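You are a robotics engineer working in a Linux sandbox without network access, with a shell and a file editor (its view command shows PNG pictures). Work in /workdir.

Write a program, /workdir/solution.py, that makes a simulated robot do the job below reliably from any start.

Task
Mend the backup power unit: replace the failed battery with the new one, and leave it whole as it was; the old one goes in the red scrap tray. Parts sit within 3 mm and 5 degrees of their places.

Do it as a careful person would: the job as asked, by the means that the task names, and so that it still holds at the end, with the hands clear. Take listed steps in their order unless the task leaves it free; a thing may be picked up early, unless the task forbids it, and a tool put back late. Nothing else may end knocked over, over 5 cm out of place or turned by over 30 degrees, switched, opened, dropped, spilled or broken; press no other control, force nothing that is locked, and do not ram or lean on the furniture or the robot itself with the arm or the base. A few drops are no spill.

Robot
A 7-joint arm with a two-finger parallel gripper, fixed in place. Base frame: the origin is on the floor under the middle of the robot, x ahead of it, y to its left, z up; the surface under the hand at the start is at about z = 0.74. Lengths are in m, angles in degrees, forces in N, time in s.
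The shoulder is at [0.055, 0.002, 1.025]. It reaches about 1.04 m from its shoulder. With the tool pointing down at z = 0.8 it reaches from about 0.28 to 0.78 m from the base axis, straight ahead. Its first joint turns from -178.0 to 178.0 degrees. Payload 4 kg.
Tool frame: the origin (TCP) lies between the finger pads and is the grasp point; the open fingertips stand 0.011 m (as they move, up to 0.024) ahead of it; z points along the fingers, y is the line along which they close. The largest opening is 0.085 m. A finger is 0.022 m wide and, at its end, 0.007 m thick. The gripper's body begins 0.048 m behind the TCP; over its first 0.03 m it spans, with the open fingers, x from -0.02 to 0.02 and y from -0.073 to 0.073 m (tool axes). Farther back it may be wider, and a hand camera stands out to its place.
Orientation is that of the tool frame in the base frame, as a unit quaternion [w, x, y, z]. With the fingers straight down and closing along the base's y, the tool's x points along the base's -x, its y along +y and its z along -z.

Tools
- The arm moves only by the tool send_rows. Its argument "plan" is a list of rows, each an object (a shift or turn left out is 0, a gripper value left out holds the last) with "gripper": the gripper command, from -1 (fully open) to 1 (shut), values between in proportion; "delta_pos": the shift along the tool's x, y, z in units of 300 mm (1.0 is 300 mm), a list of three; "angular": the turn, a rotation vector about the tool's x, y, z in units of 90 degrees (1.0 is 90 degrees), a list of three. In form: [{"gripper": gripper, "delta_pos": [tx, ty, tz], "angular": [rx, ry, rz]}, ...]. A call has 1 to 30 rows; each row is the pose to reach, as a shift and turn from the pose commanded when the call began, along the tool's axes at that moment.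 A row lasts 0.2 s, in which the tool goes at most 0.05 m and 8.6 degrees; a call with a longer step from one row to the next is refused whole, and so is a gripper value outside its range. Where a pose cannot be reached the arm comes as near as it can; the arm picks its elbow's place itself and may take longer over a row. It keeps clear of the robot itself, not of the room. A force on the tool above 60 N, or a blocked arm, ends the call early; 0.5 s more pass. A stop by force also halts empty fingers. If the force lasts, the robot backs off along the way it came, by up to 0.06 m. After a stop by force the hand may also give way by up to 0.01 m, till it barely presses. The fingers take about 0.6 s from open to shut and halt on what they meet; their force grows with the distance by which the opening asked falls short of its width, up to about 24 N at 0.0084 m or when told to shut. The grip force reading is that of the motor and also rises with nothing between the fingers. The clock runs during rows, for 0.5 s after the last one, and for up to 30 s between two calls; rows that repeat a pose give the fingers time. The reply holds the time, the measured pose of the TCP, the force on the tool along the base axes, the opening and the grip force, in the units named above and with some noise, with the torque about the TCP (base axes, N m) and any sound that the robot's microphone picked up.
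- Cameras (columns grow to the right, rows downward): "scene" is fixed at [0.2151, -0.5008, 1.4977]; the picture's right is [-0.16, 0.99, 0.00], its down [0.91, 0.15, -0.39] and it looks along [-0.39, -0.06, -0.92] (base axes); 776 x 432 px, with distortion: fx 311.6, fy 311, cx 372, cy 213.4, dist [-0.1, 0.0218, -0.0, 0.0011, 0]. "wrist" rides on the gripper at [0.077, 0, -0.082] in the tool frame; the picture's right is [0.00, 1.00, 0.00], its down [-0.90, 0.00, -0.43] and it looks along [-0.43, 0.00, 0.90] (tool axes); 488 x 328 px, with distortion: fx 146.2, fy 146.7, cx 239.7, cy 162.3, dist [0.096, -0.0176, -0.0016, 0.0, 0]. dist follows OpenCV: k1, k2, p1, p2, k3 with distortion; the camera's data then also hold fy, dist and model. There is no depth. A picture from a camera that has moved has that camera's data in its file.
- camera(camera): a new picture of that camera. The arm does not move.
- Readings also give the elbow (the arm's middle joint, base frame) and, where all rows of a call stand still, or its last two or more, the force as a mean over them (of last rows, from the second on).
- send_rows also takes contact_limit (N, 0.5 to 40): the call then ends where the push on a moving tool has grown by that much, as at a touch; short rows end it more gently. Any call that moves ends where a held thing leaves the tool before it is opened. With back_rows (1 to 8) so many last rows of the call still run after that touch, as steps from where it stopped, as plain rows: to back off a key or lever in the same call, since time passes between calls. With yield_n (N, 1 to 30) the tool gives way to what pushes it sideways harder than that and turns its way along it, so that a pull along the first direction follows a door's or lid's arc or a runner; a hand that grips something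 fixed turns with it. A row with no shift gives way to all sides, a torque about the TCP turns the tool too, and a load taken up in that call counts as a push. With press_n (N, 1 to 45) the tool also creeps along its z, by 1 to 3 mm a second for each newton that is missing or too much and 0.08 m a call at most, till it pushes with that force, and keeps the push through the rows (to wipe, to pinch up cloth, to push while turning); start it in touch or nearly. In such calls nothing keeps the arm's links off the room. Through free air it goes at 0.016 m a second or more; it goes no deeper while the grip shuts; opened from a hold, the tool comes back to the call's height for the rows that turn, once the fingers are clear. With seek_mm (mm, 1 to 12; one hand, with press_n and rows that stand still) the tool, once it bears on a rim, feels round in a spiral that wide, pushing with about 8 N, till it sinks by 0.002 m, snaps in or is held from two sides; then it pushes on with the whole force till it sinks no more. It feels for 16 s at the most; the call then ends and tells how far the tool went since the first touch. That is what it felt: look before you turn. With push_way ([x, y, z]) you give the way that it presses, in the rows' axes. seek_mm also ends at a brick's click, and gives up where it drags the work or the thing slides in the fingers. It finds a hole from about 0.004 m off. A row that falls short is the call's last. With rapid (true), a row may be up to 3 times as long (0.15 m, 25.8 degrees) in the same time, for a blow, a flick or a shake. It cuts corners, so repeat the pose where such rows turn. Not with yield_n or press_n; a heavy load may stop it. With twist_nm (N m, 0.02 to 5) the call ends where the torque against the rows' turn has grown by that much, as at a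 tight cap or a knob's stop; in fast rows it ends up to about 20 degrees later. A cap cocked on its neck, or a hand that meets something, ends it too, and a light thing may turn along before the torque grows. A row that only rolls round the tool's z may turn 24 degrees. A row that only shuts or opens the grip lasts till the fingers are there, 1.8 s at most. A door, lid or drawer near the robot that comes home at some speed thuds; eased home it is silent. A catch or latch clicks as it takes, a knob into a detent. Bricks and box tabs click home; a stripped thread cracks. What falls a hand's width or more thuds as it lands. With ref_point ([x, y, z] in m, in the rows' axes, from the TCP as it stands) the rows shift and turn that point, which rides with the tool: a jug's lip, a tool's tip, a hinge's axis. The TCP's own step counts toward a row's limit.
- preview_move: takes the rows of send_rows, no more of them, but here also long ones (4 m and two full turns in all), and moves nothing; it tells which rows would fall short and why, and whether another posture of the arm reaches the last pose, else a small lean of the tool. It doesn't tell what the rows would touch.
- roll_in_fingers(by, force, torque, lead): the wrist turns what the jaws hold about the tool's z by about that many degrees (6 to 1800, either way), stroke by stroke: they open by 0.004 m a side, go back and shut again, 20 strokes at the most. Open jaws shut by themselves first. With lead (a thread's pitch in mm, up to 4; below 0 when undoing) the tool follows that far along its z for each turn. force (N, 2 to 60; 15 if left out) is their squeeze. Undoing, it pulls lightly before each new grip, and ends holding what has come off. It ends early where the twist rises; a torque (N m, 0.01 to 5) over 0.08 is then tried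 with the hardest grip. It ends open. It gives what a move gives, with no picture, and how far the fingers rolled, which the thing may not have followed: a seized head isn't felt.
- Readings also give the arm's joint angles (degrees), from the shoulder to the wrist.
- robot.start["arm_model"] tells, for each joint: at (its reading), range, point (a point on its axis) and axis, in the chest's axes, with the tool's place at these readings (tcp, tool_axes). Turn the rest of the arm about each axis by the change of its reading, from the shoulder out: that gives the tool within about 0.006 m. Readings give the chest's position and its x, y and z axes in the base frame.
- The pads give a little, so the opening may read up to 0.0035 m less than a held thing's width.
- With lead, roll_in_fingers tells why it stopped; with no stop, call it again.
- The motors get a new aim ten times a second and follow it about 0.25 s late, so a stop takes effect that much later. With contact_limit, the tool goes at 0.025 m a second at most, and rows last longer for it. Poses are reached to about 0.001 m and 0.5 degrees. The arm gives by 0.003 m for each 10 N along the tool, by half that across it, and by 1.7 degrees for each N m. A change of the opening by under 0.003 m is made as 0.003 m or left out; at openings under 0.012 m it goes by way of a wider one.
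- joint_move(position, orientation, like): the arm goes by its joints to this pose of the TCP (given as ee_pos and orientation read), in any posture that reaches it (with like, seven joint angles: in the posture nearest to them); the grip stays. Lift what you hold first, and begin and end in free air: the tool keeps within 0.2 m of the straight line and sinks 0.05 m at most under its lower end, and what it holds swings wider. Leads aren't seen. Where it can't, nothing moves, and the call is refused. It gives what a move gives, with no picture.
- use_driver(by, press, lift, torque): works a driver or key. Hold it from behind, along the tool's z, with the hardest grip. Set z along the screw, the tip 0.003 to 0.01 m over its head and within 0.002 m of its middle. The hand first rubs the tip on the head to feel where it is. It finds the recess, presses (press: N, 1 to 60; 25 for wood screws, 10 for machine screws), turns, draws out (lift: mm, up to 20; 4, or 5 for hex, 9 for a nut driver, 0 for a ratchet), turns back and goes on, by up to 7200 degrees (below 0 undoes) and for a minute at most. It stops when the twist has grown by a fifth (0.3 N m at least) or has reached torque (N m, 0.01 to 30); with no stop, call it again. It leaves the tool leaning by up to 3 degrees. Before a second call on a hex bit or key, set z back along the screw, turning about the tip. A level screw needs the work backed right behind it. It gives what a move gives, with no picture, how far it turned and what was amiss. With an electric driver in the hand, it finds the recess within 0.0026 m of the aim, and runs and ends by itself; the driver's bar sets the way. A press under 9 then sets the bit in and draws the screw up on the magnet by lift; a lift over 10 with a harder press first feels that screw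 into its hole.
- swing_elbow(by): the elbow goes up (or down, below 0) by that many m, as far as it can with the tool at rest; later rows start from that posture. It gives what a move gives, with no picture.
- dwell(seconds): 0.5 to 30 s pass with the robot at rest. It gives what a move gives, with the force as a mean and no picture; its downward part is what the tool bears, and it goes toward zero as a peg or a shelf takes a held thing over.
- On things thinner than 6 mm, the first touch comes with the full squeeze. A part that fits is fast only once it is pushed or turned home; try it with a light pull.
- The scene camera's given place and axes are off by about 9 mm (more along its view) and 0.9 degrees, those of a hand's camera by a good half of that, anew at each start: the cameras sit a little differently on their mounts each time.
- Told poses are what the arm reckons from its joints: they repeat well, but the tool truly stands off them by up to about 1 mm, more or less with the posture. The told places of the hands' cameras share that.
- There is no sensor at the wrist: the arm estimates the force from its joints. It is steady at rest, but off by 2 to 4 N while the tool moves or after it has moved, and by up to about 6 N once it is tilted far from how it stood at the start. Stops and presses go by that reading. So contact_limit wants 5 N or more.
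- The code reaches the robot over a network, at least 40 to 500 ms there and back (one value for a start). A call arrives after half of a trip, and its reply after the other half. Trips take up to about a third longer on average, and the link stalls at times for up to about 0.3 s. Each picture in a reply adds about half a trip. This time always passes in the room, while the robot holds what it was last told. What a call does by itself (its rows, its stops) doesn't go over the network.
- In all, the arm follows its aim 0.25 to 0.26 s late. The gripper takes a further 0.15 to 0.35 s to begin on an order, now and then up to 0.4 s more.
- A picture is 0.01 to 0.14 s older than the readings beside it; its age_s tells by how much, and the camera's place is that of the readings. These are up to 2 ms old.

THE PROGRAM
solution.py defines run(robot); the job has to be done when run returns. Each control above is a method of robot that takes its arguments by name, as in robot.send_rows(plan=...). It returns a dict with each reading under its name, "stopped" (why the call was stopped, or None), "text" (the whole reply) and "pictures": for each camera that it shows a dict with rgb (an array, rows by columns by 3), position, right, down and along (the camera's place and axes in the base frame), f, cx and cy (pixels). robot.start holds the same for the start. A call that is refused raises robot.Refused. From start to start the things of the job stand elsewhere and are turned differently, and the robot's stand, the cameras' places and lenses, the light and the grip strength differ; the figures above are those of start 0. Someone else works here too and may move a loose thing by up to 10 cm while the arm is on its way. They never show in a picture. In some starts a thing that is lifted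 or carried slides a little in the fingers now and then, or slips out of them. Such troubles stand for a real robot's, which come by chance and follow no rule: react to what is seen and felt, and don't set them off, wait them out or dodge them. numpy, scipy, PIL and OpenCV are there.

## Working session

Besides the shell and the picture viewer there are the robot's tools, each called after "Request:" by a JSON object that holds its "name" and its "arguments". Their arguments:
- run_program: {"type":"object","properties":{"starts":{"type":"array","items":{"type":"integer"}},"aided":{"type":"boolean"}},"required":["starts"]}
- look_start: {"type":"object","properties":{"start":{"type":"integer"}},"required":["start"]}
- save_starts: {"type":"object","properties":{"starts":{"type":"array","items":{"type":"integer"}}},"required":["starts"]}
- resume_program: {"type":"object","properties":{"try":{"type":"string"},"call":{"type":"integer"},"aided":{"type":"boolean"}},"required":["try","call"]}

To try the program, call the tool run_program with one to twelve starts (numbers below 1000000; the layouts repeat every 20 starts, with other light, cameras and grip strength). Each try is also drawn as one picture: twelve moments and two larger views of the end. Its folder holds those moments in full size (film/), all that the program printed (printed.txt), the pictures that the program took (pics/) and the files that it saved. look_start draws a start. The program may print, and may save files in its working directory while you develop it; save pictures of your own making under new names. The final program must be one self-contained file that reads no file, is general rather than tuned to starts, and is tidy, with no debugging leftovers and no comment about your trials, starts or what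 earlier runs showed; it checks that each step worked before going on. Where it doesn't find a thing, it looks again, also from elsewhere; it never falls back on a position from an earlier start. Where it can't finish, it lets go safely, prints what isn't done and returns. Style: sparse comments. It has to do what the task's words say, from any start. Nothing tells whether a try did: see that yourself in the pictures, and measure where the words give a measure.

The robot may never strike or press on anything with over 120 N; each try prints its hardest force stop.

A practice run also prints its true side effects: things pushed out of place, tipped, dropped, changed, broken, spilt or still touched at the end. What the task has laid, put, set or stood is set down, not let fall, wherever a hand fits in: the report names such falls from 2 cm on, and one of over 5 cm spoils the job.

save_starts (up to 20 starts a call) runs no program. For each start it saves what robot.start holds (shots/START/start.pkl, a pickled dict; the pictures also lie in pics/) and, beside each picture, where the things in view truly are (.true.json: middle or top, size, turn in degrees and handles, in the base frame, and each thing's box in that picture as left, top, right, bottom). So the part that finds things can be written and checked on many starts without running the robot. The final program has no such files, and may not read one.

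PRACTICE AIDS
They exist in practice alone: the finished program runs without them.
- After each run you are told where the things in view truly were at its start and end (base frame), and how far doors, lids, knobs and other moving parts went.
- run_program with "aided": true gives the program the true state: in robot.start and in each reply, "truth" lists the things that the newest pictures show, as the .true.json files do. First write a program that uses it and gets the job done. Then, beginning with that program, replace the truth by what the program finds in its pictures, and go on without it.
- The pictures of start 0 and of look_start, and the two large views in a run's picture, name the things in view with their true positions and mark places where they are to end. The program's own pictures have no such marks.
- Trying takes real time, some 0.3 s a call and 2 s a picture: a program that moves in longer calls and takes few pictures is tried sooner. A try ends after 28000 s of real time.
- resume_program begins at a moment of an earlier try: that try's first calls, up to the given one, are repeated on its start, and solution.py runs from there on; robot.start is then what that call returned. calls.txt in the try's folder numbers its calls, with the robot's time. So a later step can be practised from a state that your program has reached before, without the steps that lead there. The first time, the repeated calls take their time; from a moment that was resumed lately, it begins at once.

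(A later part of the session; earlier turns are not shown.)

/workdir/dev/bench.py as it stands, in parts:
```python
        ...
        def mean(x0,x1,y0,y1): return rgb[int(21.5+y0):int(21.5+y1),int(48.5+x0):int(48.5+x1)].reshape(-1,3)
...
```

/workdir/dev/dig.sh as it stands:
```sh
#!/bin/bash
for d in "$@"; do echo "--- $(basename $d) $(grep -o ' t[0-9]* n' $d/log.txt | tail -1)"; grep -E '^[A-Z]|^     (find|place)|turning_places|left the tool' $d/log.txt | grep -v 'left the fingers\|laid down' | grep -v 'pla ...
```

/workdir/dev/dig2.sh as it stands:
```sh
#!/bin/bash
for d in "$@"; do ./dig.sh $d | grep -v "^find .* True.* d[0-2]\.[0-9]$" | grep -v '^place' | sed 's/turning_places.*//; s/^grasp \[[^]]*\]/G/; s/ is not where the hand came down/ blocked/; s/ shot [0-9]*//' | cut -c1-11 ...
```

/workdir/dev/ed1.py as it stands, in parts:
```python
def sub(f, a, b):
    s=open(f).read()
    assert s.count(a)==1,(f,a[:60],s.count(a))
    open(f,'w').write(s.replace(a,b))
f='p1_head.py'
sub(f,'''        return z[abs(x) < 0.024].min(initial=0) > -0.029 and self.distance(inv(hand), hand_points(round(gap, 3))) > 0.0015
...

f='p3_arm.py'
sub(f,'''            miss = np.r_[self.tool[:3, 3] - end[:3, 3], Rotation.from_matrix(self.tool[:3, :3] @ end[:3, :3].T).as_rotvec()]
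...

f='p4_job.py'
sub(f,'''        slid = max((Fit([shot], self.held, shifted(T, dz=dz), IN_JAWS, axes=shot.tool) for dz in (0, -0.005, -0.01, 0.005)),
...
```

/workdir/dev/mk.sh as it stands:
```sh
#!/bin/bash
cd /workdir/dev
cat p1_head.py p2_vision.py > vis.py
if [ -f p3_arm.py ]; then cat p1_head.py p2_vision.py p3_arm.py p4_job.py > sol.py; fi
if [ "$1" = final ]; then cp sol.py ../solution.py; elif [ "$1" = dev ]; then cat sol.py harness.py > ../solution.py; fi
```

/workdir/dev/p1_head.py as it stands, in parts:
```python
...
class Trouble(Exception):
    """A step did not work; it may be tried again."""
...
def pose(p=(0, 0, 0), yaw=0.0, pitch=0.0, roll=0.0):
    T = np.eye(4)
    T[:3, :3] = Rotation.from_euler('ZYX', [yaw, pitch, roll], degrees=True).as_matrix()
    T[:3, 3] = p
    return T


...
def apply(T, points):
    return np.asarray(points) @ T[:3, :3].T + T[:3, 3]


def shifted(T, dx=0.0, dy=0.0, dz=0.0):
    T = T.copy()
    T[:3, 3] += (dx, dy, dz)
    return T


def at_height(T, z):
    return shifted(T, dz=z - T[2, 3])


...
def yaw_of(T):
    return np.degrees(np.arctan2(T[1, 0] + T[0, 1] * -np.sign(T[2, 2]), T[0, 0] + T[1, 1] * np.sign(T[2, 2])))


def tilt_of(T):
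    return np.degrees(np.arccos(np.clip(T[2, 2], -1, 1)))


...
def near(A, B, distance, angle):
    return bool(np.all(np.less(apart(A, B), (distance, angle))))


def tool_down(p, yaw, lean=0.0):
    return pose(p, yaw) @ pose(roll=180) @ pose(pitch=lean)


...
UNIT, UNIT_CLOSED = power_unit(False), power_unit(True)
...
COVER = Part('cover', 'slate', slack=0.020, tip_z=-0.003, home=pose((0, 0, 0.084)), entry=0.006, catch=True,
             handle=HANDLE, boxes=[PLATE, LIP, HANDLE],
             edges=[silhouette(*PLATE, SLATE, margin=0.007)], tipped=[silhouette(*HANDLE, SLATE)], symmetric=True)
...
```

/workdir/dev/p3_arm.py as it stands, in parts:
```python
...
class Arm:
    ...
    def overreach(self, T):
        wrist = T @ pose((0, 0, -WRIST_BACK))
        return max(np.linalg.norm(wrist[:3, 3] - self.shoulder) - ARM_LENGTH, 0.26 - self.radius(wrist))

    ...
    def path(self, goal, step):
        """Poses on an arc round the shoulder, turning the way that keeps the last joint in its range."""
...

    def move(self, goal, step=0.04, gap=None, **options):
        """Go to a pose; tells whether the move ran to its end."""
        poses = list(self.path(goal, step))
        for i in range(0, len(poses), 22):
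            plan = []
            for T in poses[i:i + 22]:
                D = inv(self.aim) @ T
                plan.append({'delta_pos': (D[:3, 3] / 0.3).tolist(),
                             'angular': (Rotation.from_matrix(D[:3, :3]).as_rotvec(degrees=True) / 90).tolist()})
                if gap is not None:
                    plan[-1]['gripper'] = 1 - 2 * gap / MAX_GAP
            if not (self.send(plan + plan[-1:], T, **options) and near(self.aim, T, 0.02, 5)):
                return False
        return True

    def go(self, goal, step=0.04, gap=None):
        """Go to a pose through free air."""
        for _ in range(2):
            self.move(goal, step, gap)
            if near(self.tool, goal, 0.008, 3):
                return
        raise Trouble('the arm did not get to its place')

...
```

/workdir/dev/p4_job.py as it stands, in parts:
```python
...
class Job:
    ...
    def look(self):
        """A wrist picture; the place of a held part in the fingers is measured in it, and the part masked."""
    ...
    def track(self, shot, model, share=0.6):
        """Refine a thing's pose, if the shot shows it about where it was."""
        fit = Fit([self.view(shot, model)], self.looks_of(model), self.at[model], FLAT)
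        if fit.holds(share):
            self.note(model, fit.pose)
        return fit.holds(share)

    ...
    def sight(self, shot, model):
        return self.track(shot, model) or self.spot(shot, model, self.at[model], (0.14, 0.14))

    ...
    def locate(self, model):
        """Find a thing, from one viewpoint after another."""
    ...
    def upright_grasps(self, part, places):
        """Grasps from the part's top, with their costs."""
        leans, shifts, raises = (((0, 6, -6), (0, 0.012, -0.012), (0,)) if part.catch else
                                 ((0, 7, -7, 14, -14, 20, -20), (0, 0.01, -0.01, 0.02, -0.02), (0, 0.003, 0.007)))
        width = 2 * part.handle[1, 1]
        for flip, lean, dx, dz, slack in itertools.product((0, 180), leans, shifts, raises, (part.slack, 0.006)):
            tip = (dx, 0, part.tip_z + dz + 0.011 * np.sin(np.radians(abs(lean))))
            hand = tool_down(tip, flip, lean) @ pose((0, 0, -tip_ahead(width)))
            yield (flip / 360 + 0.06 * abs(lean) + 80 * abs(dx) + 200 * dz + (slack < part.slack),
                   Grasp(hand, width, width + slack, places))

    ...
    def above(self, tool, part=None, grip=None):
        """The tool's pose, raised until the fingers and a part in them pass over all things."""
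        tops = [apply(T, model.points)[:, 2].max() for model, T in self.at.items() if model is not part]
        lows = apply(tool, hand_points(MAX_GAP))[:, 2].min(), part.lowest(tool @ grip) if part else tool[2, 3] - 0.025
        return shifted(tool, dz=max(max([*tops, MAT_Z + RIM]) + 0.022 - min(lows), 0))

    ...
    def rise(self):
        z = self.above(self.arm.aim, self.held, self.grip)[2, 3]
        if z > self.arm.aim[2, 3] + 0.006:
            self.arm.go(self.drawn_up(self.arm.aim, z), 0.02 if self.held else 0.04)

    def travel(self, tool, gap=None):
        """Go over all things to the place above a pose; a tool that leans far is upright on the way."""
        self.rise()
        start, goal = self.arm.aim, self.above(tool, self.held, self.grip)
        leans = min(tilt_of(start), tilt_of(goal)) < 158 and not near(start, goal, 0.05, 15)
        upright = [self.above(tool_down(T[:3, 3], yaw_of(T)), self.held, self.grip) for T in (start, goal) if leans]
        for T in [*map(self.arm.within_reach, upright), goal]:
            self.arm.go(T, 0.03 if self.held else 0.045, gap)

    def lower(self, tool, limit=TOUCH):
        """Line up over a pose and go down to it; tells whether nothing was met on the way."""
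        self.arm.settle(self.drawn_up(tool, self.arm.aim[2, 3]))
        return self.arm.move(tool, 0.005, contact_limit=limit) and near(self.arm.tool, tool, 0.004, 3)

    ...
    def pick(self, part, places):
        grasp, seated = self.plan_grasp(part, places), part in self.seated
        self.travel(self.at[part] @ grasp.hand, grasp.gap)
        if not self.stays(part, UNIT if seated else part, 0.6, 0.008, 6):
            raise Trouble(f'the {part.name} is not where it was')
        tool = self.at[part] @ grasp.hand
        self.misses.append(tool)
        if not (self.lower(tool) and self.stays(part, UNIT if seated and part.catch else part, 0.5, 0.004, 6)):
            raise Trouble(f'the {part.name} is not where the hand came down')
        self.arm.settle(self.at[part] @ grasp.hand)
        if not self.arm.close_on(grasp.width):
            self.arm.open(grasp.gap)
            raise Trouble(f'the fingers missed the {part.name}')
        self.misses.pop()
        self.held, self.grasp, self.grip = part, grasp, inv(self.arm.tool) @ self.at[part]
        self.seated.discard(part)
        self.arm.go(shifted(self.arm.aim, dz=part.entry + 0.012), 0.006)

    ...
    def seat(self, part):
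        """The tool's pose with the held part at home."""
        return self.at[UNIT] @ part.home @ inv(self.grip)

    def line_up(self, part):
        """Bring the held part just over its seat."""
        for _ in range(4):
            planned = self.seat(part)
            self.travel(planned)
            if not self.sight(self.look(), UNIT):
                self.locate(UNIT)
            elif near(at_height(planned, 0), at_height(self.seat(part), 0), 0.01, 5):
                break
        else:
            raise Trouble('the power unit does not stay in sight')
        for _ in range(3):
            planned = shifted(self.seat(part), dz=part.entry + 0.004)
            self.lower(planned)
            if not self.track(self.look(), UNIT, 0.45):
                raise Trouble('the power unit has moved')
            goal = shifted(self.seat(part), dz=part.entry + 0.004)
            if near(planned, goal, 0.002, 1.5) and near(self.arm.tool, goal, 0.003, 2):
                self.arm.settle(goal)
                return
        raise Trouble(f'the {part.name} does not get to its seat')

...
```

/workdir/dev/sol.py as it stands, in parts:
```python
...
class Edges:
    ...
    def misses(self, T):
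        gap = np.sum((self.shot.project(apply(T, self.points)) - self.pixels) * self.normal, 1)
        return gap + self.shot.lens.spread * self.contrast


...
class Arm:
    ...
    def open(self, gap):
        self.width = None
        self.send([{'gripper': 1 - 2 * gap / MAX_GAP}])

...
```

```bash
cd /workdir/dev; N=20 ./dig2.sh ../runs/032_start*; for s in 13 17 18; do grep "track failed" ../runs/032_start$s/log.txt | tail -1; done; grep -h '!!!' ../runs/03[12]_start*/log.txt | cut -c1-170 | head -20; ls ../runs/032_start13 ../runs/032_start13/film | head -80 | tr '\n' ' '
```

```text
--- 032_start10  t171 n|The is replaced and the unit is whole again.|
--- 032_start11  t211 n|The is replaced and the unit is whole again.|
--- 032_start12  t431 n|#25 t46 n22 cont=9 (0 135 99 y0 t-0) F [-1.5, -0.2, -0.5] gap 0 23 j3 -11 j7 64  stopped in row 8: the held th|TA: the cover blocked.|TA: the power unit does not stay in sight.|#204 t379 n16  (12 31 176 y-144 t-0) F [-0.5, -0.2, -1.0] gap 0 26 j3 7 j7 -66  stopped in row 11: the held th|The is replaced and the unit is whole again.|
--- 032_start13  t184 n|The is replaced and the unit is whole again.|
--- 032_start14  t165 n|The is replaced and the unit is whole again.|
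--- 032_start15  t260 n|TA: the new blocked.|The is replaced and the unit is whole again.|
--- 032_start16  t254 n|TA: the new blocked.|#78 t147 n23  (-13 -4 158 y-7 t-14) F [1.0, 0.0, 0.2] gap 0.0327 0 j3 -34 j7 64  stopped in row 23: the held t|The is replaced and the unit is whole again.|
--- 032_start17  t180 n|The is replaced and the unit is whole again.|
--- 032_start18  t174 n|The is replaced and the unit is whole again.|
--- 032_start19  t186 n|The is replaced and the unit is whole again.|
     track failed battery True good 1.00/33 dev 0.23 (254.1 -0.2 30.0 y-0.1 t0.0) err(1.7 -1.1 0.0 y-0.3 T0)
     track failed battery True good 1.00/33 dev 0.22 (253.9 3.8 30.0 y0.1 t0.0) err(-0.6 0.4 0.0 y-0.4 T0)
     track failed battery True good 1.00/33 dev 0.24 (253.3 2.9 30.0 y-0.4 t0.0) err(0.5 -0.9 -0.0 y-0.7 T0)
     spot power unit True 0.6s ('(0.0 -0.0 0.0 y0.0 t0.0)', 'err(4.4 -2.4 -0.0 y-0.1 T0) !!!')
     spot power unit True 0.5s ('(0.0 0.0 0.0 y-0.0 t0.0)', 'err(-12.1 1.1 -0.0 y0.1 T0) !!!')
     track cover False good 0.07/2 dev 19.98 (-178.0 -57.2 14.0 y-4.0 t0.0) err(35.4 -58.1 -0.0 y-0.0 T0) !!!
     spot power unit True 0.6s ('(-0.0 -0.0 0.0 y0.0 t0.0)', 'err(-1.7 4.1 0.0 y-0.5 T0) !!!')
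     track link plug False good 0.00/0 dev 20.00 (90.8 143.8 11.5 y-89.9 t0.0) err(58.1 74.7 0.5 y-6.8 T0) !!!
     spot power unit True 0.6s ('(0.0 0.0 0.0 y-0.0 t0.0)', 'err(2.0 -9.8 -0.0 y0.3 T0) !!!')
     spot power unit True 0.5s ('(-0.0 0.0 0.0 y-0.0 t0.0)', 'err(8.4 6.6 0.0 y0.4 T0) !!!')
     spot power unit True 0.6s ('(0.0 0.0 0.0 y-0.0 t0.0)', 'err(-3.6 12.9 -0.0 y-0.9 T0) !!!')
     spot power unit True 0.6s ('(0.0 0.0 0.0 y-0.0 t0.0)', 'err(3.3 1.8 0.0 y0.3 T0) !!!')
     spot power unit True 0.5s ('(0.0 0.0 0.0 y0.0 t0.0)', 'err(14.1 -3.0 0.0 y-0.6 T0) !!!')
     spot power unit True 0.6s ('(0.0 0.0 0.0 y-0.0 t0.0)', 'err(3.5 4.9 -0.0 y-0.3 T0) !!!')
     spot power unit True 0.5s ('(-0.0 -0.0 0.0 y-0.0 t0.0)', 'err(-2.8 -4.7 0.0 y-0.0 T0) !!!')
     spot power unit True 0.5s ('(-0.0 0.0 0.0 y-0.0 t0.0)', 'err(4.4 -1.8 0.0 y0.4 T0) !!!')
     spot power unit True 0.5s ('(-0.0 0.0 0.0 y-0.0 t0.0)', 'err(-3.8 3.2 -0.0 y-0.7 T0) !!!')
     spot new battery True 0.4s ('(-252.5 32.7 26.0 y-7.2 t0.0)', 'err(-1.6 4.4 -0.0 y-0.9 T0) !!!')
     track cover False good 0.00/0 dev 20.00 (0.0 135.4 14.0 y-0.4 t0.0) err(-58.3 -36.5 -0.0 y1.8 T0) !!!
     spot power unit True 0.5s ('(-0.0 -0.0 0.0 y0.0 t0.0)', 'err(5.4 -2.4 -0.0 y-0.3 T0) !!!')
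     spot scrap tray True 0.2s ('(254.5 -0.0 0.0 y-0.1 t0.0)', 'err(2.6 -1.2 0.0 y-0.2 T0) !!!')
     track cover True good 0.94/28 dev 0.28 (-241.7 94.5 14.0 y-0.1 t0.0) err(0.2 -2.5 0.0 y-0.2 T0) !!!
     spot power unit True 0.5s ('(0.0 -0.0 0.0 y-0.0 t0.0)', 'err(-5.6 1.1 -0.0 y0.1 T0) !!!')
../runs/032_start13: calls.txt film film.png log.txt pics printed.txt s001.pkl s002.pkl s003.pkl s004.pkl s005.pkl s006.pkl s007.pkl s008.pkl s009.pkl s010.pkl s011.pkl s012.pkl s013.pkl s014.pkl s015.pkl s016.pkl s017.pkl s018.pkl s019.pkl s020.pkl s021.pkl s022.pkl s023.pkl s024.pkl s025.pkl s026.pkl s027.pkl s028.pkl s029.pkl s030.pkl s031.pkl s032.pkl solution.py  ../runs/032_start13/film: 00_0s.png 01_15s.png 02_37s.png 03_50s.png 04_61s.png 05_73s.png 06_92s.png 07_106s.png 08_124s.png 09_139s.png 10_168s.png 11_184s.png 
```

View /workdir/runs/032_start13/film.png

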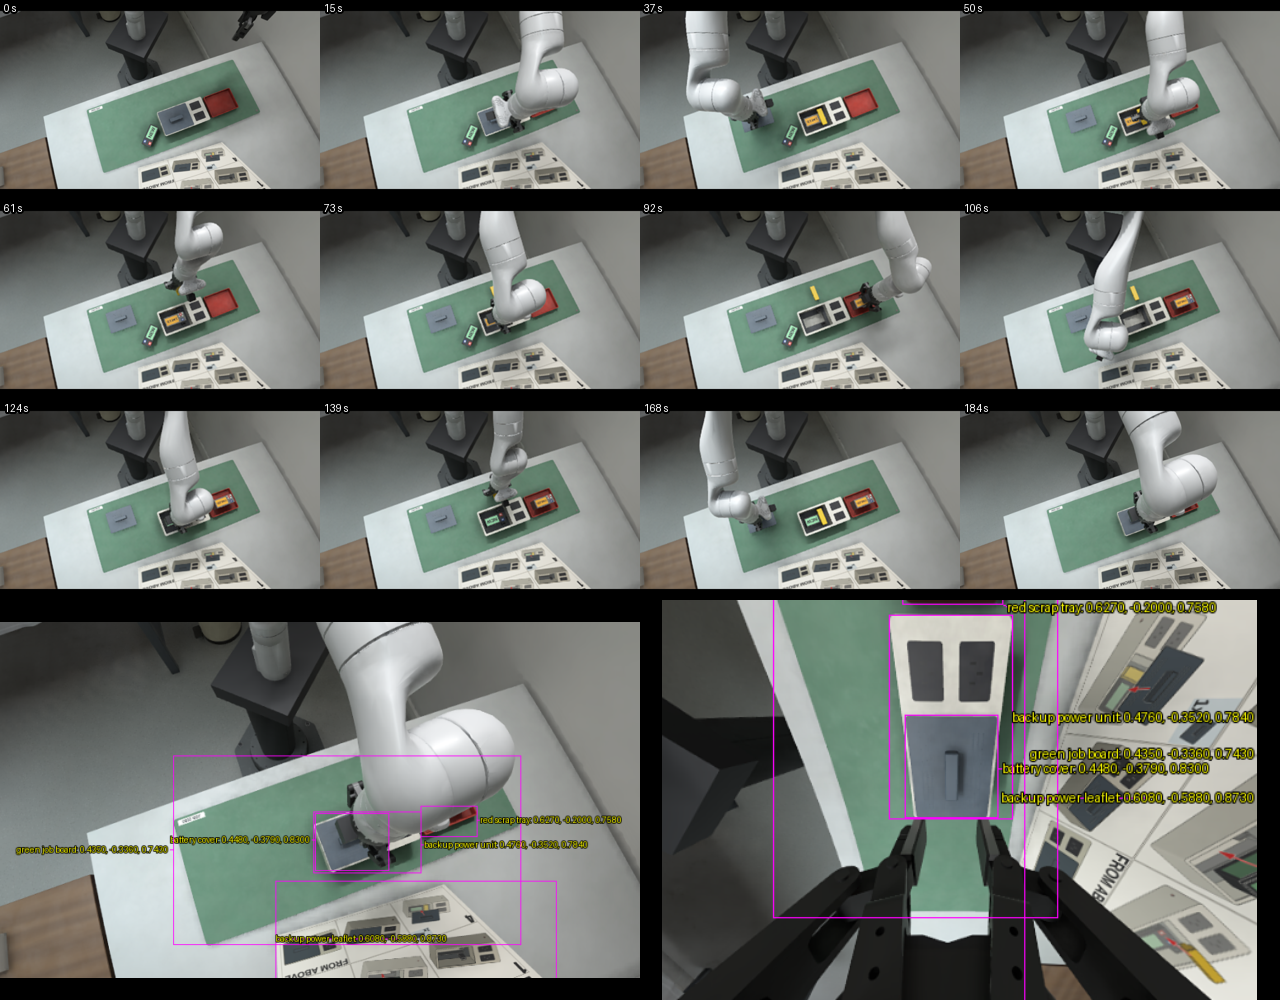

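```bash
cd /workdir/runs/032_start12; n=$(grep -n 'does not stay' log.txt | cut -d: -f1); sed -n "$((n-75)),$((n+30))p" log.txt | grep -v '^  #.* shot' | cut -c1-190
```

```text
== insert cover
  #146 t277 n6  (1.1 134.8 134.1 y179.5 t-0.3) F [-1.2, 0.1, -2.3] gap 0.0159 31.2 j3 33 j7 -90  
  #147 t279 n6  (-0.8 0.2 133.2 y179.9 t-0.3) F [-1.2, -0.1, -1.4] gap 0.0159 31.8 j3 30 j7 -85  
     grip good 1.00/26 dev 0.33 [ 0.04  0.38 21.76] [-179.56   -0.03 -179.73] (-0.9 0.6 111.8 y-0.5 t0.4) err(-0.0 2.0 -0.2 y-1.0 T0)
     track power unit False good 0.07/1 dev 20.00 [483.0 -271.7 y44.48] err(-0.7 1.6 0.0 y-0.5 T0)
     spot power unit False 0.4s 
== locate power unit
  #149 t284 n15  (-0.7 -0.5 240.3 y-77.2 t-0.1) F [-0.6, -0.8, -2.0] gap 0.0159 32.0 j3 6 j7 3  
     grip good 0.76/20 dev 0.42 [ 0.08  0.3  21.74] [-179.52   -0.03 -179.73] (-1.0 -0.4 219.1 y102.2 t0.3) err(-0.4 1.3 0.1 y-0.3 T0)
     spot power unit False 0.6s 
  #151 t286 n2  (-0.5 -0.5 240.1 y-77.4 t-0.1) F [-0.6, -0.8, -2.1] gap 0.0159 32.2 j3 6 j7 3  
     grip good 0.76/20 dev 0.41 [-0.01  0.24 21.71] [-179.44   -0.04 -179.73] (-1.0 -0.2 219.0 y102.1 t0.3) err(-0.5 1.4 -0.0 y-0.4 T0)
     spot power unit False 0.5s 
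  #153 t289 n5  (30.1 99.8 239.6 y-70.2 t-0.0) F [-0.5, 0.1, -1.4] gap 0.0159 32.0 j3 3 j7 1  
     grip good 0.69/18 dev 0.44 [ 0.04  0.32 21.69] [-179.47   -0.05 -179.73] (29.4 99.6 218.2 y109.2 t0.3) err(-0.8 0.9 0.2 y-0.3 T0)
     spot power unit True 0.5s ('(-0.0 -0.0 0.0 y-0.0 t0.0)', 'err(-1.2 0.7 0.0 y-0.7 T0)')
  #155 t294 n16  (0.0 -0.4 133.0 y-179.6 t-0.1) F [-0.9, -0.2, -0.5] gap 0.0159 31.7 j3 29 j7 -85  
     grip good 0.96/25 dev 0.33 [ 0.07  0.38 21.68] [-179.41   -0.06 -179.73] (0.1 0.4 111.3 y-0.1 t0.2) err(-0.7 1.7 -0.7 y-0.8 T0)
     track power unit False good 0.07/1 dev 20.00 [482.5 -272.6 y44.33] err(-1.2 0.7 0.0 y-0.7 T0)
     spot power unit False 0.4s 
== locate power unit
  #157 t298 n15  (-0.0 -0.3 240.2 y-77.1 t0.0) F [-0.5, -1.0, -1.9] gap 0.0159 31.5 j3 3 j7 2  
     grip good 0.76/20 dev 0.40 [ 0.09  0.23 21.66] [-179.41   -0.05 -179.73] (-0.3 0.0 218.7 y102.2 t0.3) err(-0.7 1.2 -0.3 y-0.4 T0)
     spot power unit False 0.5s 
  #159 t300 n2  (0.2 -0.2 240.0 y-77.2 t0.0) F [-0.5, -0.9, -2.0] gap 0.0159 31.6 j3 3 j7 2  
     grip good 0.77/20 dev 0.37 [ 0.1   0.3  21.63] [-179.39   -0.07 -179.73] (-0.4 0.0 218.8 y102.2 t0.3) err(-0.8 1.1 0.8 y-0.5 T0)
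     spot power unit False 0.6s 
  #161 t303 n5  (30.2 100.5 240.0 y-70.0 t-0.2) F [-0.1, -1.0, -0.8] gap 0.0159 31.7 j3 0 j7 0  
     grip good 0.65/17 dev 0.43 [ 0.04  0.21 21.64] [-179.3    -0.06 -179.73] (30.1 100.6 218.6 y109.3 t0.3) err(-1.2 1.3 0.6 y-0.4 T0)
     spot power unit True 0.5s ('(0.0 -0.0 0.0 y0.0 t0.0)', 'err(-1.2 1.0 0.0 y-0.7 T0)')
  #163 t308 n16  (0.1 0.0 133.3 y-179.3 t-0.4) F [-1.5, -0.4, -2.4] gap 0.0159 31.7 j3 26 j7 -86  
     grip good 0.96/26 dev 0.33 [ 0.25  0.22 28.57] [-179.39    0.05 -179.73] (0.0 -0.0 105.0 y0.3 t0.1) err(-0.5 1.7 -0.0 y-0.4 T0)
     track power unit False good 0.13/2 dev 20.00 [482.5 -272.3 y44.31] err(-1.2 1.0 0.0 y-0.7 T0)
     spot power unit False 0.5s 
== locate power unit
  #165 t310 n2  (-0.2 -0.1 141.1 y-179.1 t-0.3) F [-0.4, -0.6, -1.7] gap 0.0159 31.0 j3 26 j7 -87  
  #166 t313 n15  (-0.5 0.1 239.9 y-77.4 t-0.2) F [-0.6, 0.6, -2.3] gap 0.0159 31.7 j3 3 j7 1  
     grip good 0.70/19 dev 0.43 [ 0.19  0.12 35.57] [-179.22    0.83 -179.76] (-0.6 0.0 204.4 y101.8 t1.0) err(-1.0 1.3 0.4 y-0.9 T1)
     spot power unit False 0.6s 
  #168 t316 n2  (-0.4 0.1 239.7 y-77.4 t-0.2) F [-0.7, 0.5, -2.4] gap 0.0159 31.9 j3 3 j7 1  
     grip good 0.77/21 dev 0.41 [ 0.17  0.14 35.57] [-179.18    0.82 -179.76] (-0.6 0.0 204.3 y101.8 t1.0) err(-1.0 1.3 0.3 y-0.9 T1)
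     spot power unit False 0.6s 
  #170 t318 n5  (29.9 100.6 239.9 y-70.1 t-0.2) F [-1.2, -1.6, -2.1] gap 0.0159 32.2 j3 0 j7 0  
     grip good 0.68/19 dev 0.46 [ 0.22  0.09 35.55] [-179.2     0.8  -179.76] (29.6 100.3 204.9 y109.0 t0.8) err(-0.4 1.2 -0.1 y-0.7 T0)
     spot power unit True 0.6s ('(0.0 0.0 0.0 y-0.0 t0.0)', 'err(-1.2 0.8 0.0 y-0.6 T0)')
  #172 t323 n16  (1.2 0.2 147.0 y-179.1 t-1.0) F [-0.6, -0.2, -2.6] gap 0.0159 32.1 j3 24 j7 -89  
     grip good 0.96/27 dev 0.32 [ 0.3   0.22 35.55] [-179.16    0.76 -179.76] (0.1 0.4 111.7 y0.1 t0.2) err(-0.7 1.8 -0.3 y-0.5 T0)
     track power unit False good 0.27/4 dev 8.70 [482.5 -272.5 y44.36] err(-1.2 0.8 0.0 y-0.6 T0)
     spot power unit False 0.4s 
== locate power unit
  #174 t328 n15  (0.2 -0.2 240.3 y-77.2 t-0.1) F [-1.4, 0.0, -2.0] gap 0.0159 31.8 j3 0 j7 0  
     grip good 0.76/21 dev 0.42 [ 0.23  0.13 35.57] [-179.13    0.77 -179.76] (-0.0 -0.5 204.9 y101.9 t0.9) err(-0.1 1.1 -0.1 y-0.7 T1)
     spot power unit False 0.6s 
  #176 t330 n2  (0.4 -0.3 240.3 y-77.2 t-0.1) F [-1.5, -0.1, -1.9] gap 0.0159 31.9 j3 0 j7 0  
     grip good 0.77/21 dev 0.40 [ 0.21  0.06 35.57] [-179.17    0.76 -179.76] (0.0 -0.5 204.8 y101.9 t0.9) err(-0.1 1.1 -0.2 y-0.7 T1)
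     spot power unit False 0.6s 
  #178 t332 n5  (29.5 100.1 240.4 y-69.8 t-0.2) F [-0.8, -0.8, -2.2] gap 0.0159 32.3 j3 -2 j7 0  
     grip good 0.60/16 dev 0.50 [ 0.28  0.07 35.54] [-179.31    0.74 -179.76] (29.5 99.9 205.2 y109.5 t0.8) err(-0.2 1.5 0.2 y-0.2 T1)
     spot power unit True 0.6s ('(0.0 0.0 0.0 y-0.0 t0.0)', 'err(-1.2 0.8 0.0 y-0.6 T0)')
Trying again: the power unit does not stay in sight.
== insert cover
  #180 t337 n16  (0.5 -0.1 147.5 y-179.1 t-0.7) F [-1.9, -0.5, -1.5] gap 0.0159 32.3 j3 22 j7 -90  
     grip good 1.00/28 dev 0.32 [ 0.3   0.15 35.54] [-179.24    0.69 -179.76] (-0.3 0.3 111.8 y0.2 t0.3) err(0.0 1.5 -0.2 y-0.4 T0)
     track power unit False good 0.27/4 dev 8.71 [482.5 -272.5 y44.35] err(-1.2 0.8 0.0 y-0.6 T0)
     spot power unit False 0.4s 
== locate power unit
  #182 t342 n15  (-0.2 0.3 240.1 y-77.5 t-0.2) F [-0.4, -0.5, -1.8] gap 0.0159 31.8 j3 -1 j7 -1  
     grip good 0.76/21 dev 0.42 [ 0.22  0.14 35.56] [-179.14    0.69 -179.76] (-0.2 0.2 205.1 y101.7 t0.7) err(-0.8 1.5 0.1 y-1.0 T0)
     spot power unit False 0.6s 
  #184 t344 n2  (-0.2 0.3 239.8 y-77.0 t-0.2) F [-0.3, -0.3, -2.0] gap 0.0159 31.6 j3 -2 j7 -0  
     grip good 0.77/21 dev 0.41 [ 0.22  0.08 35.57] [-179.18    0.69 -179.76] (-0.2 0.3 204.8 y102.2 t0.7) err(-0.9 1.5 0.8 y-0.5 T0)
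     spot power unit False 0.6s 
  #186 t347 n5  (30.1 100.3 240.7 y-70.2 t-0.2) F [-1.6, 0.1, -1.4] gap 0.0159 31.5 j3 -6 j7 -2  
     grip good 0.63/17 dev 0.50 [ 0.17  0.09 35.56] [-179.21    0.67 -179.76] (30.1 100.4 205.1 y109.0 t0.7) err(-0.2 1.3 0.1 y-0.6 T1)
     spot power unit True 0.6s ('(0.0 0.0 0.0 y0.0 t0.0)', 'err(-1.1 1.0 0.0 y-0.7 T0)')
  #188 t352 n16  (0.7 -0.8 147.8 y-179.2 t-0.8) F [-1.0, -0.5, -1.6] gap 0.0159 32.0 j3 20 j7 -92  
     grip good 0.96/27 dev 0.32 [ 0.32  0.18 35.56] [-179.19    0.63 -179.76] (-0.1 -0.6 112.7 y-0.1 t0.1) err(-0.0 1.3 0.7 y-0.7 T0)
     track power unit False good 0.27/4 dev 8.73 [482.6 -272.3 y44.34] err(-1.1 1.0 0.0 y-0.7 T0)
     spot power unit False 0.4s 
== locate power unit
  #190 t356 n15  (-0.3 0.1 240.0 y-77.3 t-0.3) F [-1.0, -0.1, -1.8] gap 0.0159 31.8 j3 -4 j7 -2  
     grip good 0.76/21 dev 0.43 [ 0.16  0.03 35.56] [-179.2     0.63 -179.76] (-0.1 0.3 204.9 y101.8 t0.9) err(-0.7 1.9 0.9 y-0.8 T1)
     spot power unit False 0.6s 
  #192 t358 n2  (0.8 0.1 240.3 y-77.0 t-0.0) F [-0.2, 0.2, -1.2] gap 0.0159 32.2 j3 -4 j7 -2  
```

```bash
cd /workdir/runs/032_start12; grep -n '^==\|^[A-Z]\|grasp\|track cover\|find' log.txt | cut -c1-170 | sed -n 1,75p | grep -v 'locate power'
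```

```text
1:== survey 
21:== pick cover
22:     grasp [ 0.    0.   21.45] (-0.0 0.0 105.5 y0.0 t0.0) w16/36 c0.0 parking 0.1s
33:== lay cover
40:The cover left the fingers.
41:== locate cover
51:     find cover True 9.6s good 0.99/164 dev 0.22 (-0.3 135.7 14.0 y-0.5 t0.0) t0 true (-0.8 134.1 14.0 y179.7 t0.0) T0 d1.6
52:== pick cover
53:     grasp [ 0.    0.   21.45] (-0.3 135.7 35.5 y-0.5 t-0.0) w16/36 c0.0 parking 0.6s
57:     track cover True good 1.00/35 dev 0.33 (0.0 135.4 14.0 y-0.4 t0.0) err(-0.3 1.5 -0.0 y-0.2 T0)
61:     track cover False good 0.00/0 dev 20.00 (0.0 135.4 14.0 y-0.4 t0.0) err(-58.3 -36.5 -0.0 y1.8 T0) !!!
62:Trying again: the cover is not where the hand came down.
63:== locate cover
73:     find cover True 12.5s good 0.96/159 dev 0.21 (67.5 121.9 14.0 y-2.7 t0.0) t0 true (67.3 120.9 14.0 y177.7 t0.0) T0 d1.1
74:== pick cover
75:     grasp [ 0.    0.   21.45] (67.5 121.9 35.5 y-2.7 t0.0) w16/36 c0.1 parking 0.6s
79:     track cover True good 1.00/34 dev 0.34 (67.9 122.7 14.0 y-2.8 t0.0) err(-0.8 1.7 -0.0 y-0.5 T0)
83:     track cover True good 0.71/19 dev 0.29 (67.0 122.3 14.0 y-2.8 t0.0) err(-1.2 0.9 -0.0 y-0.5 T0)
87:== lay cover
100:     track cover True good 1.00/34 dev 0.34 (0.0 135.8 14.0 y-0.5 t0.0) err(-0.6 1.8 0.0 y-0.3 T0)
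101:== pick link plug
102:     grasp [ 0.    0.   23.26] (31.3 0.0 84.8 y-90.0 t0.0) w22/34 c0.8 parking 0.1s
112:== lay link plug
126:== pick failed battery
127:     grasp [ 0.    0.   27.29] (-0.3 0.0 59.3 y0.0 t-0.0) w43/53 c0.3 tray_places 0.0s
138:== lay failed battery
154:== pick new battery
155:     grasp [ 0.    0.   27.29] (-252.3 32.8 53.3 y-7.1 t-0.0) w43/53 c0.0 home_place 0.2s
166:== insert new battery
178:== press_home new battery
187:== pick link plug
188:     grasp [ 0.    0.   23.26] (151.2 128.5 34.8 y-89.9 t0.0) w22/34 c0.0 home_place 0.9s
198:== insert link plug
209:== press_home link plug
217:== pick cover
218:     grasp [-0.   -0.   21.45] (0.1 135.2 35.5 y179.3 t-0.0) w16/36 c0.0 home_place 0.6s
221:     track cover True good 1.00/34 dev 0.37 (-0.0 134.9 14.0 y-0.9 t0.0) err(-0.5 1.5 0.0 y-0.4 T0)
224:     track cover True good 0.73/21 dev 0.37 (0.8 135.4 14.0 y-0.7 t0.0) err(-0.2 2.5 0.0 y-0.2 T0)
228:== insert cover
303:Trying again: the power unit does not stay in sight.
304:== insert cover
360:The cover left the fingers.
361:== locate cover
371:     find cover True 10.2s good 0.83/151 dev 0.28 (8.9 41.5 90.0 y45.3 t0.1) t0 true (8.0 40.2 90.0 y-134.3 t0.0) T0 d1.6
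372:== pick cover
373:     grasp [ 0.    0.   21.45] (8.9 41.5 111.5 y45.3 t-0.1) w16/36 c0.0 home_place 0.6s
376:     track cover True good 0.83/25 dev 0.28 (8.7 41.1 90.0 y45.2 t0.1) err(-0.1 1.1 0.0 y-0.5 T0)
380:     track cover True good 0.82/23 dev 0.24 (8.4 40.6 90.0 y45.1 t0.1) err(-0.0 0.5 0.0 y-0.5 T0)
384:== insert cover
395:== press_home cover
402:     track cover True good 0.89/27 dev 0.38 (0.3 0.4 84.0 y-0.1 t0.0) err(-0.4 1.4 0.0 y-0.7 T0)
403:The battery is replaced and the unit is whole again.
404:== let_go 
```

```bash
cd /workdir/dev; cat > ed2.py <<'E'
exec(open('ed1.py').read().split("f='p1_head.py'")[0])
f='p4_job.py'
sub(f,'''        width = 2 * part.handle[1, 1]
        for flip, lean''','''        width = 2 * part.handle[1, 1]
        flipped = 4 if part is COVER else 0.5  # held the other way round, the cover hides the unit
        for flip, lean''')
sub(f,'''yield (flip / 360 + 0.06''','''yield (flipped * flip / 180 + 0.06''')
sub(f,'''        self.misses.pop()
''','''        self.misses.clear()
''')
sub(f,'''        """Bring the held part just over its seat."""
        for _ in range(4):
            planned = self.seat(part)
            self.travel(planned)
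            if not self.sight(self.look(), UNIT):
                self.locate(UNIT)
            elif near(at_height(planned, 0), at_height(self.seat(part), 0), 0.01, 5):
                break
        else:
            raise Trouble('the power unit does not stay in sight')
        for _ in range(3):
            planned = shifted(self.seat(part), dz=part.entry + 0.004)
            self.lower(planned)
            if not self.track(self.look(), UNIT, 0.45):
                raise Trouble('the power unit has moved')
''','''        """Bring the held part just over its seat; if it hides the unit from there, look from elsewhere first."""
        planned = self.seat(part)
        self.travel(planned)
        in_sight = self.sight(self.look(), UNIT)
        if not in_sight:
            self.locate(UNIT)
            self.travel(self.seat(part))
        if not near(at_height(planned, 0), at_height(self.seat(part), 0), 0.01, 5):
            raise Trouble('the power unit or the part in hand has moved')
        for _ in range(3):
            planned = shifted(self.seat(part), dz=part.entry + 0.004)
            self.lower(planned)
            if not self.track(self.look(), UNIT, 0.45) and in_sight:
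                raise Trouble('the power unit has moved')
''')
E
python3 ed2.py; cat > scenE.py <<'E'


# ======== scenario: odd upright grasps ========
_rng = np.random.default_rng()
_ug = Job.upright_grasps
def _ug2(self, part, places):
    flip = _rng.random() < 0.7
    for cost, g in _ug(self, part, places):
        yield _rng.random() * 3 + 0.15 * cost + 3 * ((g.hand[0, 0] < 0) != flip), g
Job.upright_grasps = _ug2
E
./mk.sh; cat sol.py harness.py scenE.py > ../solution.py
```

```text
(no output)
```

Request:
{"name": "run_program", "arguments": {"starts": [20,21,22,23,24,25], "aided": true}}

```text
start 20: the program ran to its end; ended at 234 s after 140 calls; force stops 0; side effects: none; picture: runs/033_start20/film.png
truly, at the start (base frame, m): new battery middle [-0.012, -0.455, 0.772], turned 95.0 degrees; battery cover middle [0.099, -0.535, 0.83], turned -180.0 degrees; red scrap tray top [0.352, -0.535, 0.75], turned 0.0 degrees; green job board middle [0.12, -0.495, 0.743], turned -180.0 degrees; backup power unit middle [0.138, -0.535, 0.784], turned -180.0 degrees
truly, at the end (base frame, m): battery cover middle [0.099, -0.535, 0.83], turned -180.0 degrees; failed battery middle [0.351, -0.534, 0.776], turned 180.0 degrees; red scrap tray top [0.352, -0.535, 0.75], turned 0.0 degrees; backup power unit middle [0.137, -0.535, 0.784], turned -180.0 degrees; green job board middle [0.12, -0.495, 0.743], turned -180.0 degrees; red scrap tray middle [0.352, -0.535, 0.758], turned -180.0 degrees; backup power leaflet middle [0.183, -0.848, 0.873], turned 173.0 degrees
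The battery is replaced and the unit is whole again.

start 21: the program ran to its end; ended at 259 s after 152 calls; force stops 0; side effects: none; picture: runs/033_start21/film.png
truly, at the start (base frame, m): new battery middle [0.056, -0.552, 0.772], turned 106.0 degrees; battery cover middle [0.249, -0.535, 0.83], turned -180.0 degrees; red scrap tray top [0.502, -0.535, 0.75], turned 0.0 degrees
truly, at the end (base frame, m): battery cover middle [0.249, -0.535, 0.83], turned -180.0 degrees; failed battery middle [0.502, -0.534, 0.776], turned -180.0 degrees; red scrap tray top [0.502, -0.535, 0.75], turned 0.0 degrees; backup power unit middle [0.288, -0.535, 0.784], turned 180.0 degrees; green job board middle [0.27, -0.495, 0.743], turned -180.0 degrees; red scrap tray middle [0.502, -0.535, 0.758], turned 180.0 degrees; backup power leaflet middle [0.367, -0.825, 0.873], turned 165.0 degrees
The battery is replaced and the unit is whole again.

start 22: the program ran to its end; ended at 243 s after 144 calls; force stops 0; side effects: none; picture: runs/033_start22/film.png
truly, at the start (base frame, m): new battery middle [0.242, -0.381, 0.772], turned 25.0 degrees; battery cover middle [0.448, -0.308, 0.83], turned -135.0 degrees; red scrap tray top [0.627, -0.13, 0.75], turned 45.0 degrees; green job board middle [0.435, -0.265, 0.743], turned -135.0 degrees; backup power unit middle [0.475, -0.281, 0.784], turned -135.0 degrees
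truly, at the end (base frame, m): battery cover middle [0.448, -0.308, 0.83], turned -135.0 degrees; failed battery middle [0.627, -0.13, 0.776], turned -135.0 degrees; red scrap tray top [0.627, -0.13, 0.75], turned 45.0 degrees; backup power unit middle [0.475, -0.281, 0.784], turned -135.0 degrees; green job board middle [0.435, -0.265, 0.743], turned -135.0 degrees; backup power leaflet middle [0.692, -0.415, 0.873], turned -139.0 degrees; red scrap tray middle [0.627, -0.13, 0.758], turned -135.0 degrees
The battery is replaced and the unit is whole again.

start 23: the program ran to its end; ended at 217 s after 113 calls; force stops 0; side effects: none; picture: runs/033_start23/film.png
truly, at the start (base frame, m): new battery middle [0.291, -0.332, 0.772], turned -75.0 degrees; battery cover middle [0.413, -0.273, 0.83], turned -135.0 degrees; red scrap tray top [0.592, -0.094, 0.75], turned 45.0 degrees; red scrap tray middle [0.592, -0.094, 0.758], turned -135.0 degrees; backup power unit middle [0.44, -0.246, 0.784], turned -135.0 degrees; green job board middle [0.399, -0.23, 0.743], turned -135.0 degrees
truly, at the end (base frame, m): battery cover middle [0.413, -0.273, 0.83], turned -135.0 degrees; failed battery middle [0.592, -0.094, 0.776], turned -135.0 degrees; red scrap tray top [0.592, -0.094, 0.75], turned 45.0 degrees; backup power unit middle [0.44, -0.246, 0.784], turned -135.0 degrees; green job board middle [0.4, -0.23, 0.743], turned -135.0 degrees; red scrap tray middle [0.592, -0.094, 0.758], turned -135.0 degrees; backup power leaflet middle [0.721, -0.409, 0.873], turned -124.0 degrees
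The battery is replaced and the unit is whole again.

start 24: the program ran to its end; ended at 265 s after 144 calls; force stops 0; side effects: none; picture: runs/033_start24/film.png
truly, at the start (base frame, m): new battery middle [0.046, -0.684, 0.772], turned 12.0 degrees; battery cover middle [0.249, -0.635, 0.83], turned -180.0 degrees; red scrap tray top [0.502, -0.635, 0.75], turned 0.0 degrees
truly, at the end (base frame, m): battery cover middle [0.249, -0.635, 0.83], turned 180.0 degrees; failed battery middle [0.502, -0.62, 0.776], turned 180.0 degrees; red scrap tray top [0.502, -0.635, 0.75], turned 0.0 degrees; backup power unit middle [0.288, -0.635, 0.784], turned -180.0 degrees; green job board middle [0.27, -0.595, 0.743], turned 180.0 degrees; backup power leaflet middle [0.273, -0.916, 0.873], turned 168.0 degrees; red scrap tray middle [0.502, -0.635, 0.758], turned -180.0 degrees
The battery is replaced and the unit is whole again.

start 25: the program ran to its end; ended at 193 s after 123 calls; force stops 0; side effects: none; picture: runs/033_start25/film.png
truly, at the start (base frame, m): new battery middle [0.25, -0.424, 0.772], turned -111.0 degrees; battery cover middle [0.448, -0.308, 0.83], turned -135.0 degrees; red scrap tray top [0.627, -0.13, 0.75], turned 45.0 degrees; backup power unit middle [0.475, -0.281, 0.784], turned -135.0 degrees; green job board middle [0.435, -0.265, 0.743], turned -135.0 degrees
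truly, at the end (base frame, m): battery cover middle [0.448, -0.308, 0.83], turned -135.0 degrees; failed battery middle [0.628, -0.129, 0.776], turned -135.0 degrees; red scrap tray top [0.627, -0.13, 0.75], turned 45.0 degrees; backup power unit middle [0.476, -0.281, 0.784], turned -135.0 degrees; green job board middle [0.435, -0.265, 0.743], turned -135.0 degrees; red scrap tray middle [0.627, -0.13, 0.758], turned -135.0 degrees; backup power leaflet middle [0.752, -0.409, 0.873], turned -142.0 degrees
The battery is replaced and the unit is whole again.
```

```bash
cd /workdir/dev; for d in ../runs/033_start*; do echo "-- $d"; grep '^[A-Z]\|^== \(locate\|press\)\|     grasp\|track.*False' $d/log.txt | sed 's/^ *//; s/grasp \[[^]]*\]/G/; s/\.[0-9]\([ )]\)/\1/g; s/ dev.*//; s/ w[0-9/]* c.*//' | tr '\n' '|'; echo; done
```

```text
-- ../runs/033_start20
G (2 -0 106 y180 t-6)|G (31 -0 84 y-90 t0)|G (2 -0 63 y180 t-7)|G (-111 80 56 y-85 t-0)|The new battery left the fingers.|== locate new battery|G (-0 -0 59 y-179 t-0)|== press_home new battery|G (31 124 34 y-89 t0)|== press_home link plug|G (-263 -6 36 y-179 t-6)|track power unit False good 0.47/7|== locate power unit|track power unit False good 0.93/14|== press_home cover|The battery is replaced and the unit is whole again.|
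-- ../runs/033_start21
G (-12 0 105 y180 t0)|G (31 -9 85 y-90 t-6)|G (-20 -0 66 y180 t0)|G (-200 7 58 y106 t-14)|track new battery False good 0.09/4|Trying again: the new battery is not where the hand came down.|== locate new battery|G (-128 -28 60 y-69 t0)|== press_home new battery|G (-129 147 34 y-89 t-0)|== press_home link plug|G (6 124 36 y179 t-6)|track power unit False good 0.47/7|== locate power unit|track power unit False good 1.00/16|== press_home cover|track power unit False good 0.67/10|== locate power unit|track power unit False good 1.00/15|== press_home cover|The battery is replaced and the unit is whole again.|
-- ../runs/033_start22
G (2 0 106 y180 t-6)|track power unit False good 0.27/4|Trying again: the cover is not where the hand came down.|== locate power unit|G (-9 0 106 y180 t-6)|track power unit False good 0.07/1|Trying again: the cover is not where the hand came down.|== locate power unit|G (-14 0 106 y-0 t-6)|G (31 12 84 y-90 t0)|G (2 0 60 y180 t-7)|G (-196 93 60 y159 t-0)|track new battery False good 0.05/2|Trying again: the new battery is not where the hand came down.|== locate new battery|G (-123 88 61 y-20 t-7)|== press_home new battery|G (31 131 35 y-90 t-6)|== press_home link plug|G (-194 -54 36 y179 t-6)|track power unit False good 0.87/13|== locate power unit|track power unit False good 0.67/10|== press_home cover|The battery is replaced and the unit is whole again.|
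-- ../runs/033_start23
G (-0 0 105 y180 t0)|G (31 -12 84 y-90 t0)|G (-0 0 59 y0 t0)|G (-128 42 57 y-120 t-7)|== press_home new battery|G (50 154 35 y-89 t-6)|== press_home link plug|G (-312 -5 35 y-0 t0)|== press_home cover|The battery is replaced and the unit is whole again.|
-- ../runs/033_start24
G (-14 -0 106 y0 t-6)|G (31 14 85 y90 t-6)|G (-27 0 64 y180 t-20)|G (-182 -44 53 y12 t-0)|Trying again: the arm did not get to its place.|== locate new battery|G (-202 -50 56 y-167 t-0)|Trying again: the new battery is not where the hand came down.|== locate new battery|G (-206 0 57 y8 t-7)|== press_home new battery|G (31 159 35 y-90 t-6)|== press_home link plug|G (260 134 35 y179 t-0)|track power unit False good 0.67/10|== locate power unit|track power unit False good 0.47/7|== press_home cover|The battery is replaced and the unit is whole again.|
-- ../runs/033_start25
G (2 0 106 y180 t-6)|track power unit False good 0.27/4|Trying again: the cover is not where the hand came down.|== locate power unit|G (-2 0 106 y0 t-6)|G (31 2 85 y-90 t-6)|G (-3 0 67 y180 t-7)|G (-231 53 56 y-155 t-0)|== press_home new battery|G (-148 -43 35 y-90 t-6)|== press_home link plug|G (54 125 36 y-180 t-6)|track power unit False good 0.53/8|== locate power unit|track power unit False good 0.53/8|== press_home cover|The battery is replaced and the unit is whole again.|
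```

```bash
cd /workdir/runs/033_start24; n=$(grep -n 'did not get' log.txt | cut -d: -f1); sed -n "$((n-10)),$((n+24))p" log.txt | grep -v '^  #.* shot' | cut -c1-200
```

```text
  #53 t90 n21 cont=9 (227.5 17.2 62.2 y179.8 t-19.9) F [0.5, -1.1, 1.8] gap 0.0432 35.6 [ -62   68    4   38  -23   67 -109]  
  #54 t92 n1  (227.2 17.2 62.6 y179.8 t-19.9) F [-1.9, -2.2, 1.6] gap 0.0536 0.0 [ -62   68    4   38  -23   67 -109]  
  #55 t93 n3  (226.4 17.0 120.1 y179.7 t-19.8) F [-1.2, 1.0, -0.2] gap 0.0536 0.1 [ -62   65    5   33  -23   74 -112]  
     track scrap tray True good 1.00/34 dev 0.30 (254.3 2.6 -0.0 y0.1 t0.0) err(0.9 0.2 0.0 y-0.4 T0)
     track failed battery True good 0.98/33 dev 0.30 (253.1 17.4 30.0 y-0.3 t0.0) err(-0.1 -0.0 0.0 y-0.8 T0)
== pick new battery
     grasp [-20.    -0.    27.29] (-182.7 -44.8 53.3 y12.5 t-0.0) w43/53 c0.0 home_place 0.2s
  #57 t95 n23  (186.3 0.8 119.7 y-161.1 t-18.1) F [-1.5, -0.4, 0.8] gap 0.0536 0.1 j3 3 j7 -97  
  #58 t96 n23  (182.3 0.7 120.2 y-159.5 t-17.7) F [-0.1, -0.8, 0.9] gap 0.0536 0.1 j3 4 j7 -96  
Trying again: the arm did not get to its place.
== locate new battery
  #59 t100 n11  (-230.7 -20.9 170.1 y131.9 t-0.1) F [-0.8, 0.4, 0.9] gap 0.0851 0.1 j3 23 j7 -126  
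  #61 t103 n12  (-233.4 -42.7 170.8 y-148.3 t-0.2) F [-0.3, 0.0, 1.5] gap 0.0851 0.0 j3 10 j7 -52  
  #63 t107 n17  (-170.3 -42.4 169.4 y-32.7 t-0.2) F [-1.2, 0.2, -1.2] gap 0.0851 0.0 j3 -9 j7 53  
  #65 t110 n12  (-173.5 -20.9 170.0 y46.8 t-0.1) F [-0.5, 0.5, -0.5] gap 0.0851 0.1 j3 -22 j7 127  
     find new battery True 15.5s good 0.99/170 dev 0.15 (-202.5 -50.8 26.0 y-167.4 t0.0) t0 true (-202.2 -50.8 26.0 y-167.5 t0.0) T0 d0.3
== pick new battery
     grasp [ 0.    0.   30.29] (-202.5 -50.8 56.3 y-167.4 t-0.0) w43/53 c0.0 home_place 0.2s
  #67 t131 n23  (-195.0 -43.5 134.1 y-116.0 t-0.1) F [1.4, -1.2, 0.6] gap 0.0531 0.0 j3 7 j7 -23  
  #68 t133 n8  (-202.6 -51.0 123.0 y-167.5 t-0.1) F [0.4, 0.1, 0.8] gap 0.0531 0.0 j3 16 j7 -72  
     track new battery True good 1.00/43 dev 0.19 (-202.5 -50.7 26.0 y-167.5 t0.0) err(-0.3 0.1 -0.0 y0.0 T0)
  #70 t137 n15 cont=12 (-202.9 -51.2 72.8 y-167.4 t-0.3) F [-0.6, 2.5, 2.4] gap 0.0536 0.7 j3 15 j7 -71  stopped in row 14: the force on the tool changed by as much as was ask
Trying again: the new battery is not where the hand came down.
== locate new battery
  #71 t138 n3  (-203.1 -50.0 122.8 y-167.4 t-0.2) F [-0.5, -0.1, 0.9] gap 0.0531 0.1 j3 15 j7 -72  
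  #72 t141 n10  (-229.7 -22.1 169.9 y131.9 t-0.3) F [-1.3, -1.0, 0.3] gap 0.0851 0.0 j3 26 j7 -126  
  #74 t144 n12  (-233.9 -43.5 169.3 y-148.3 t-0.2) F [-0.1, 1.0, -0.2] gap 0.0851 0.1 j3 13 j7 -51  
```

```bash
cd /workdir/dev; cat > ed3.py <<'E'
exec(open('ed1.py').read().split("f='p1_head.py'")[0])
f='p4_job.py'
sub(f,'''        """Go over all things to the place above a pose; a tool that leans far is upright on the way."""
        self.rise()
        start, goal = self.arm.aim, self.above(tool, self.held, self.grip)
        leans = min(tilt_of(start), tilt_of(goal)) < 158 and not near(start, goal, 0.05, 15)
        upright = [self.above(tool_down(T[:3, 3], yaw_of(T)), self.held, self.grip) for T in (start, goal) if leans]
        for T in [*map(self.arm.within_reach, upright), goal]:
            self.arm.go(T, 0.03 if self.held else 0.045, gap)
''','''        """Go over all things to the place above a pose; a tool that leans too far for that is upright on the way."""
        self.rise()
        start, goal = self.arm.aim, self.above(tool, self.held, self.grip)
        stops = []
        leans = min(tilt_of(start), tilt_of(goal)) < 158 and not near(start, goal, 0.05, 15)
        if leans or self.arm.leaves_reach(goal):
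            stops = [self.above(tool_down(T[:3, 3], yaw_of(T)), self.held, self.grip) for T in (start, goal)]
        for T in [*map(self.arm.within_reach, stops), goal]:
            self.arm.go(T, 0.03 if self.held else 0.045, gap)
''')
f='p3_arm.py'
sub(f,'''    def move(self, goal''','''    def leaves_reach(self, goal):
        """Whether the path to a pose runs farther out of reach than its ends."""
        beyond = [self.overreach(T) for T in (self.aim, *self.path(goal, 0.04))]
        return max(beyond) > max(beyond[0], beyond[-1], 0) + 0.003

    def move(self, goal''')
E
python3 ed3.py; cat > scenE.py <<'E'


# ======== scenario: odd upright grasps and parking places ========
_rng = np.random.default_rng()
_ug = Job.upright_grasps
def _ug2(self, part, places):
    for cost, g in _ug(self, part, places):
        yield _rng.random() * 3 + 0.15 * cost - 0.06 * (180 - tilt_of(g.hand)), g
Job.upright_grasps = _ug2
_pk = Job.parking
_spots = {}
def parking(self, part, attitude=np.eye(4), step=0.01, space=0.03):
    if step != 0.01: return _pk(self, part, attitude, step, space)
    yaw, u, v = _spots.setdefault(part, (_rng.uniform(-180, 180), _rng.uniform(-0.3, 0.35), _rng.uniform(-0.1, 0.17)))
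    keep = self.free_mat
    want = apply(self.at[UNIT], (u, v, 0))[:2]
    for r in (0.04, 0.08, 0.12, 0.2, 1):
        self.free_mat = lambda p: keep(p) if np.linalg.norm(p.mean(0)[:2] - want) < r else 0
        out = _pk(self, part, pose(yaw=yaw), 0.01, 0.012)
        if len(out) > 5: break
    self.free_mat = keep
    return out
Job.parking = parking
E
./mk.sh; cat sol.py harness.py scenE.py > ../solution.py
```

```text
(no output)
```

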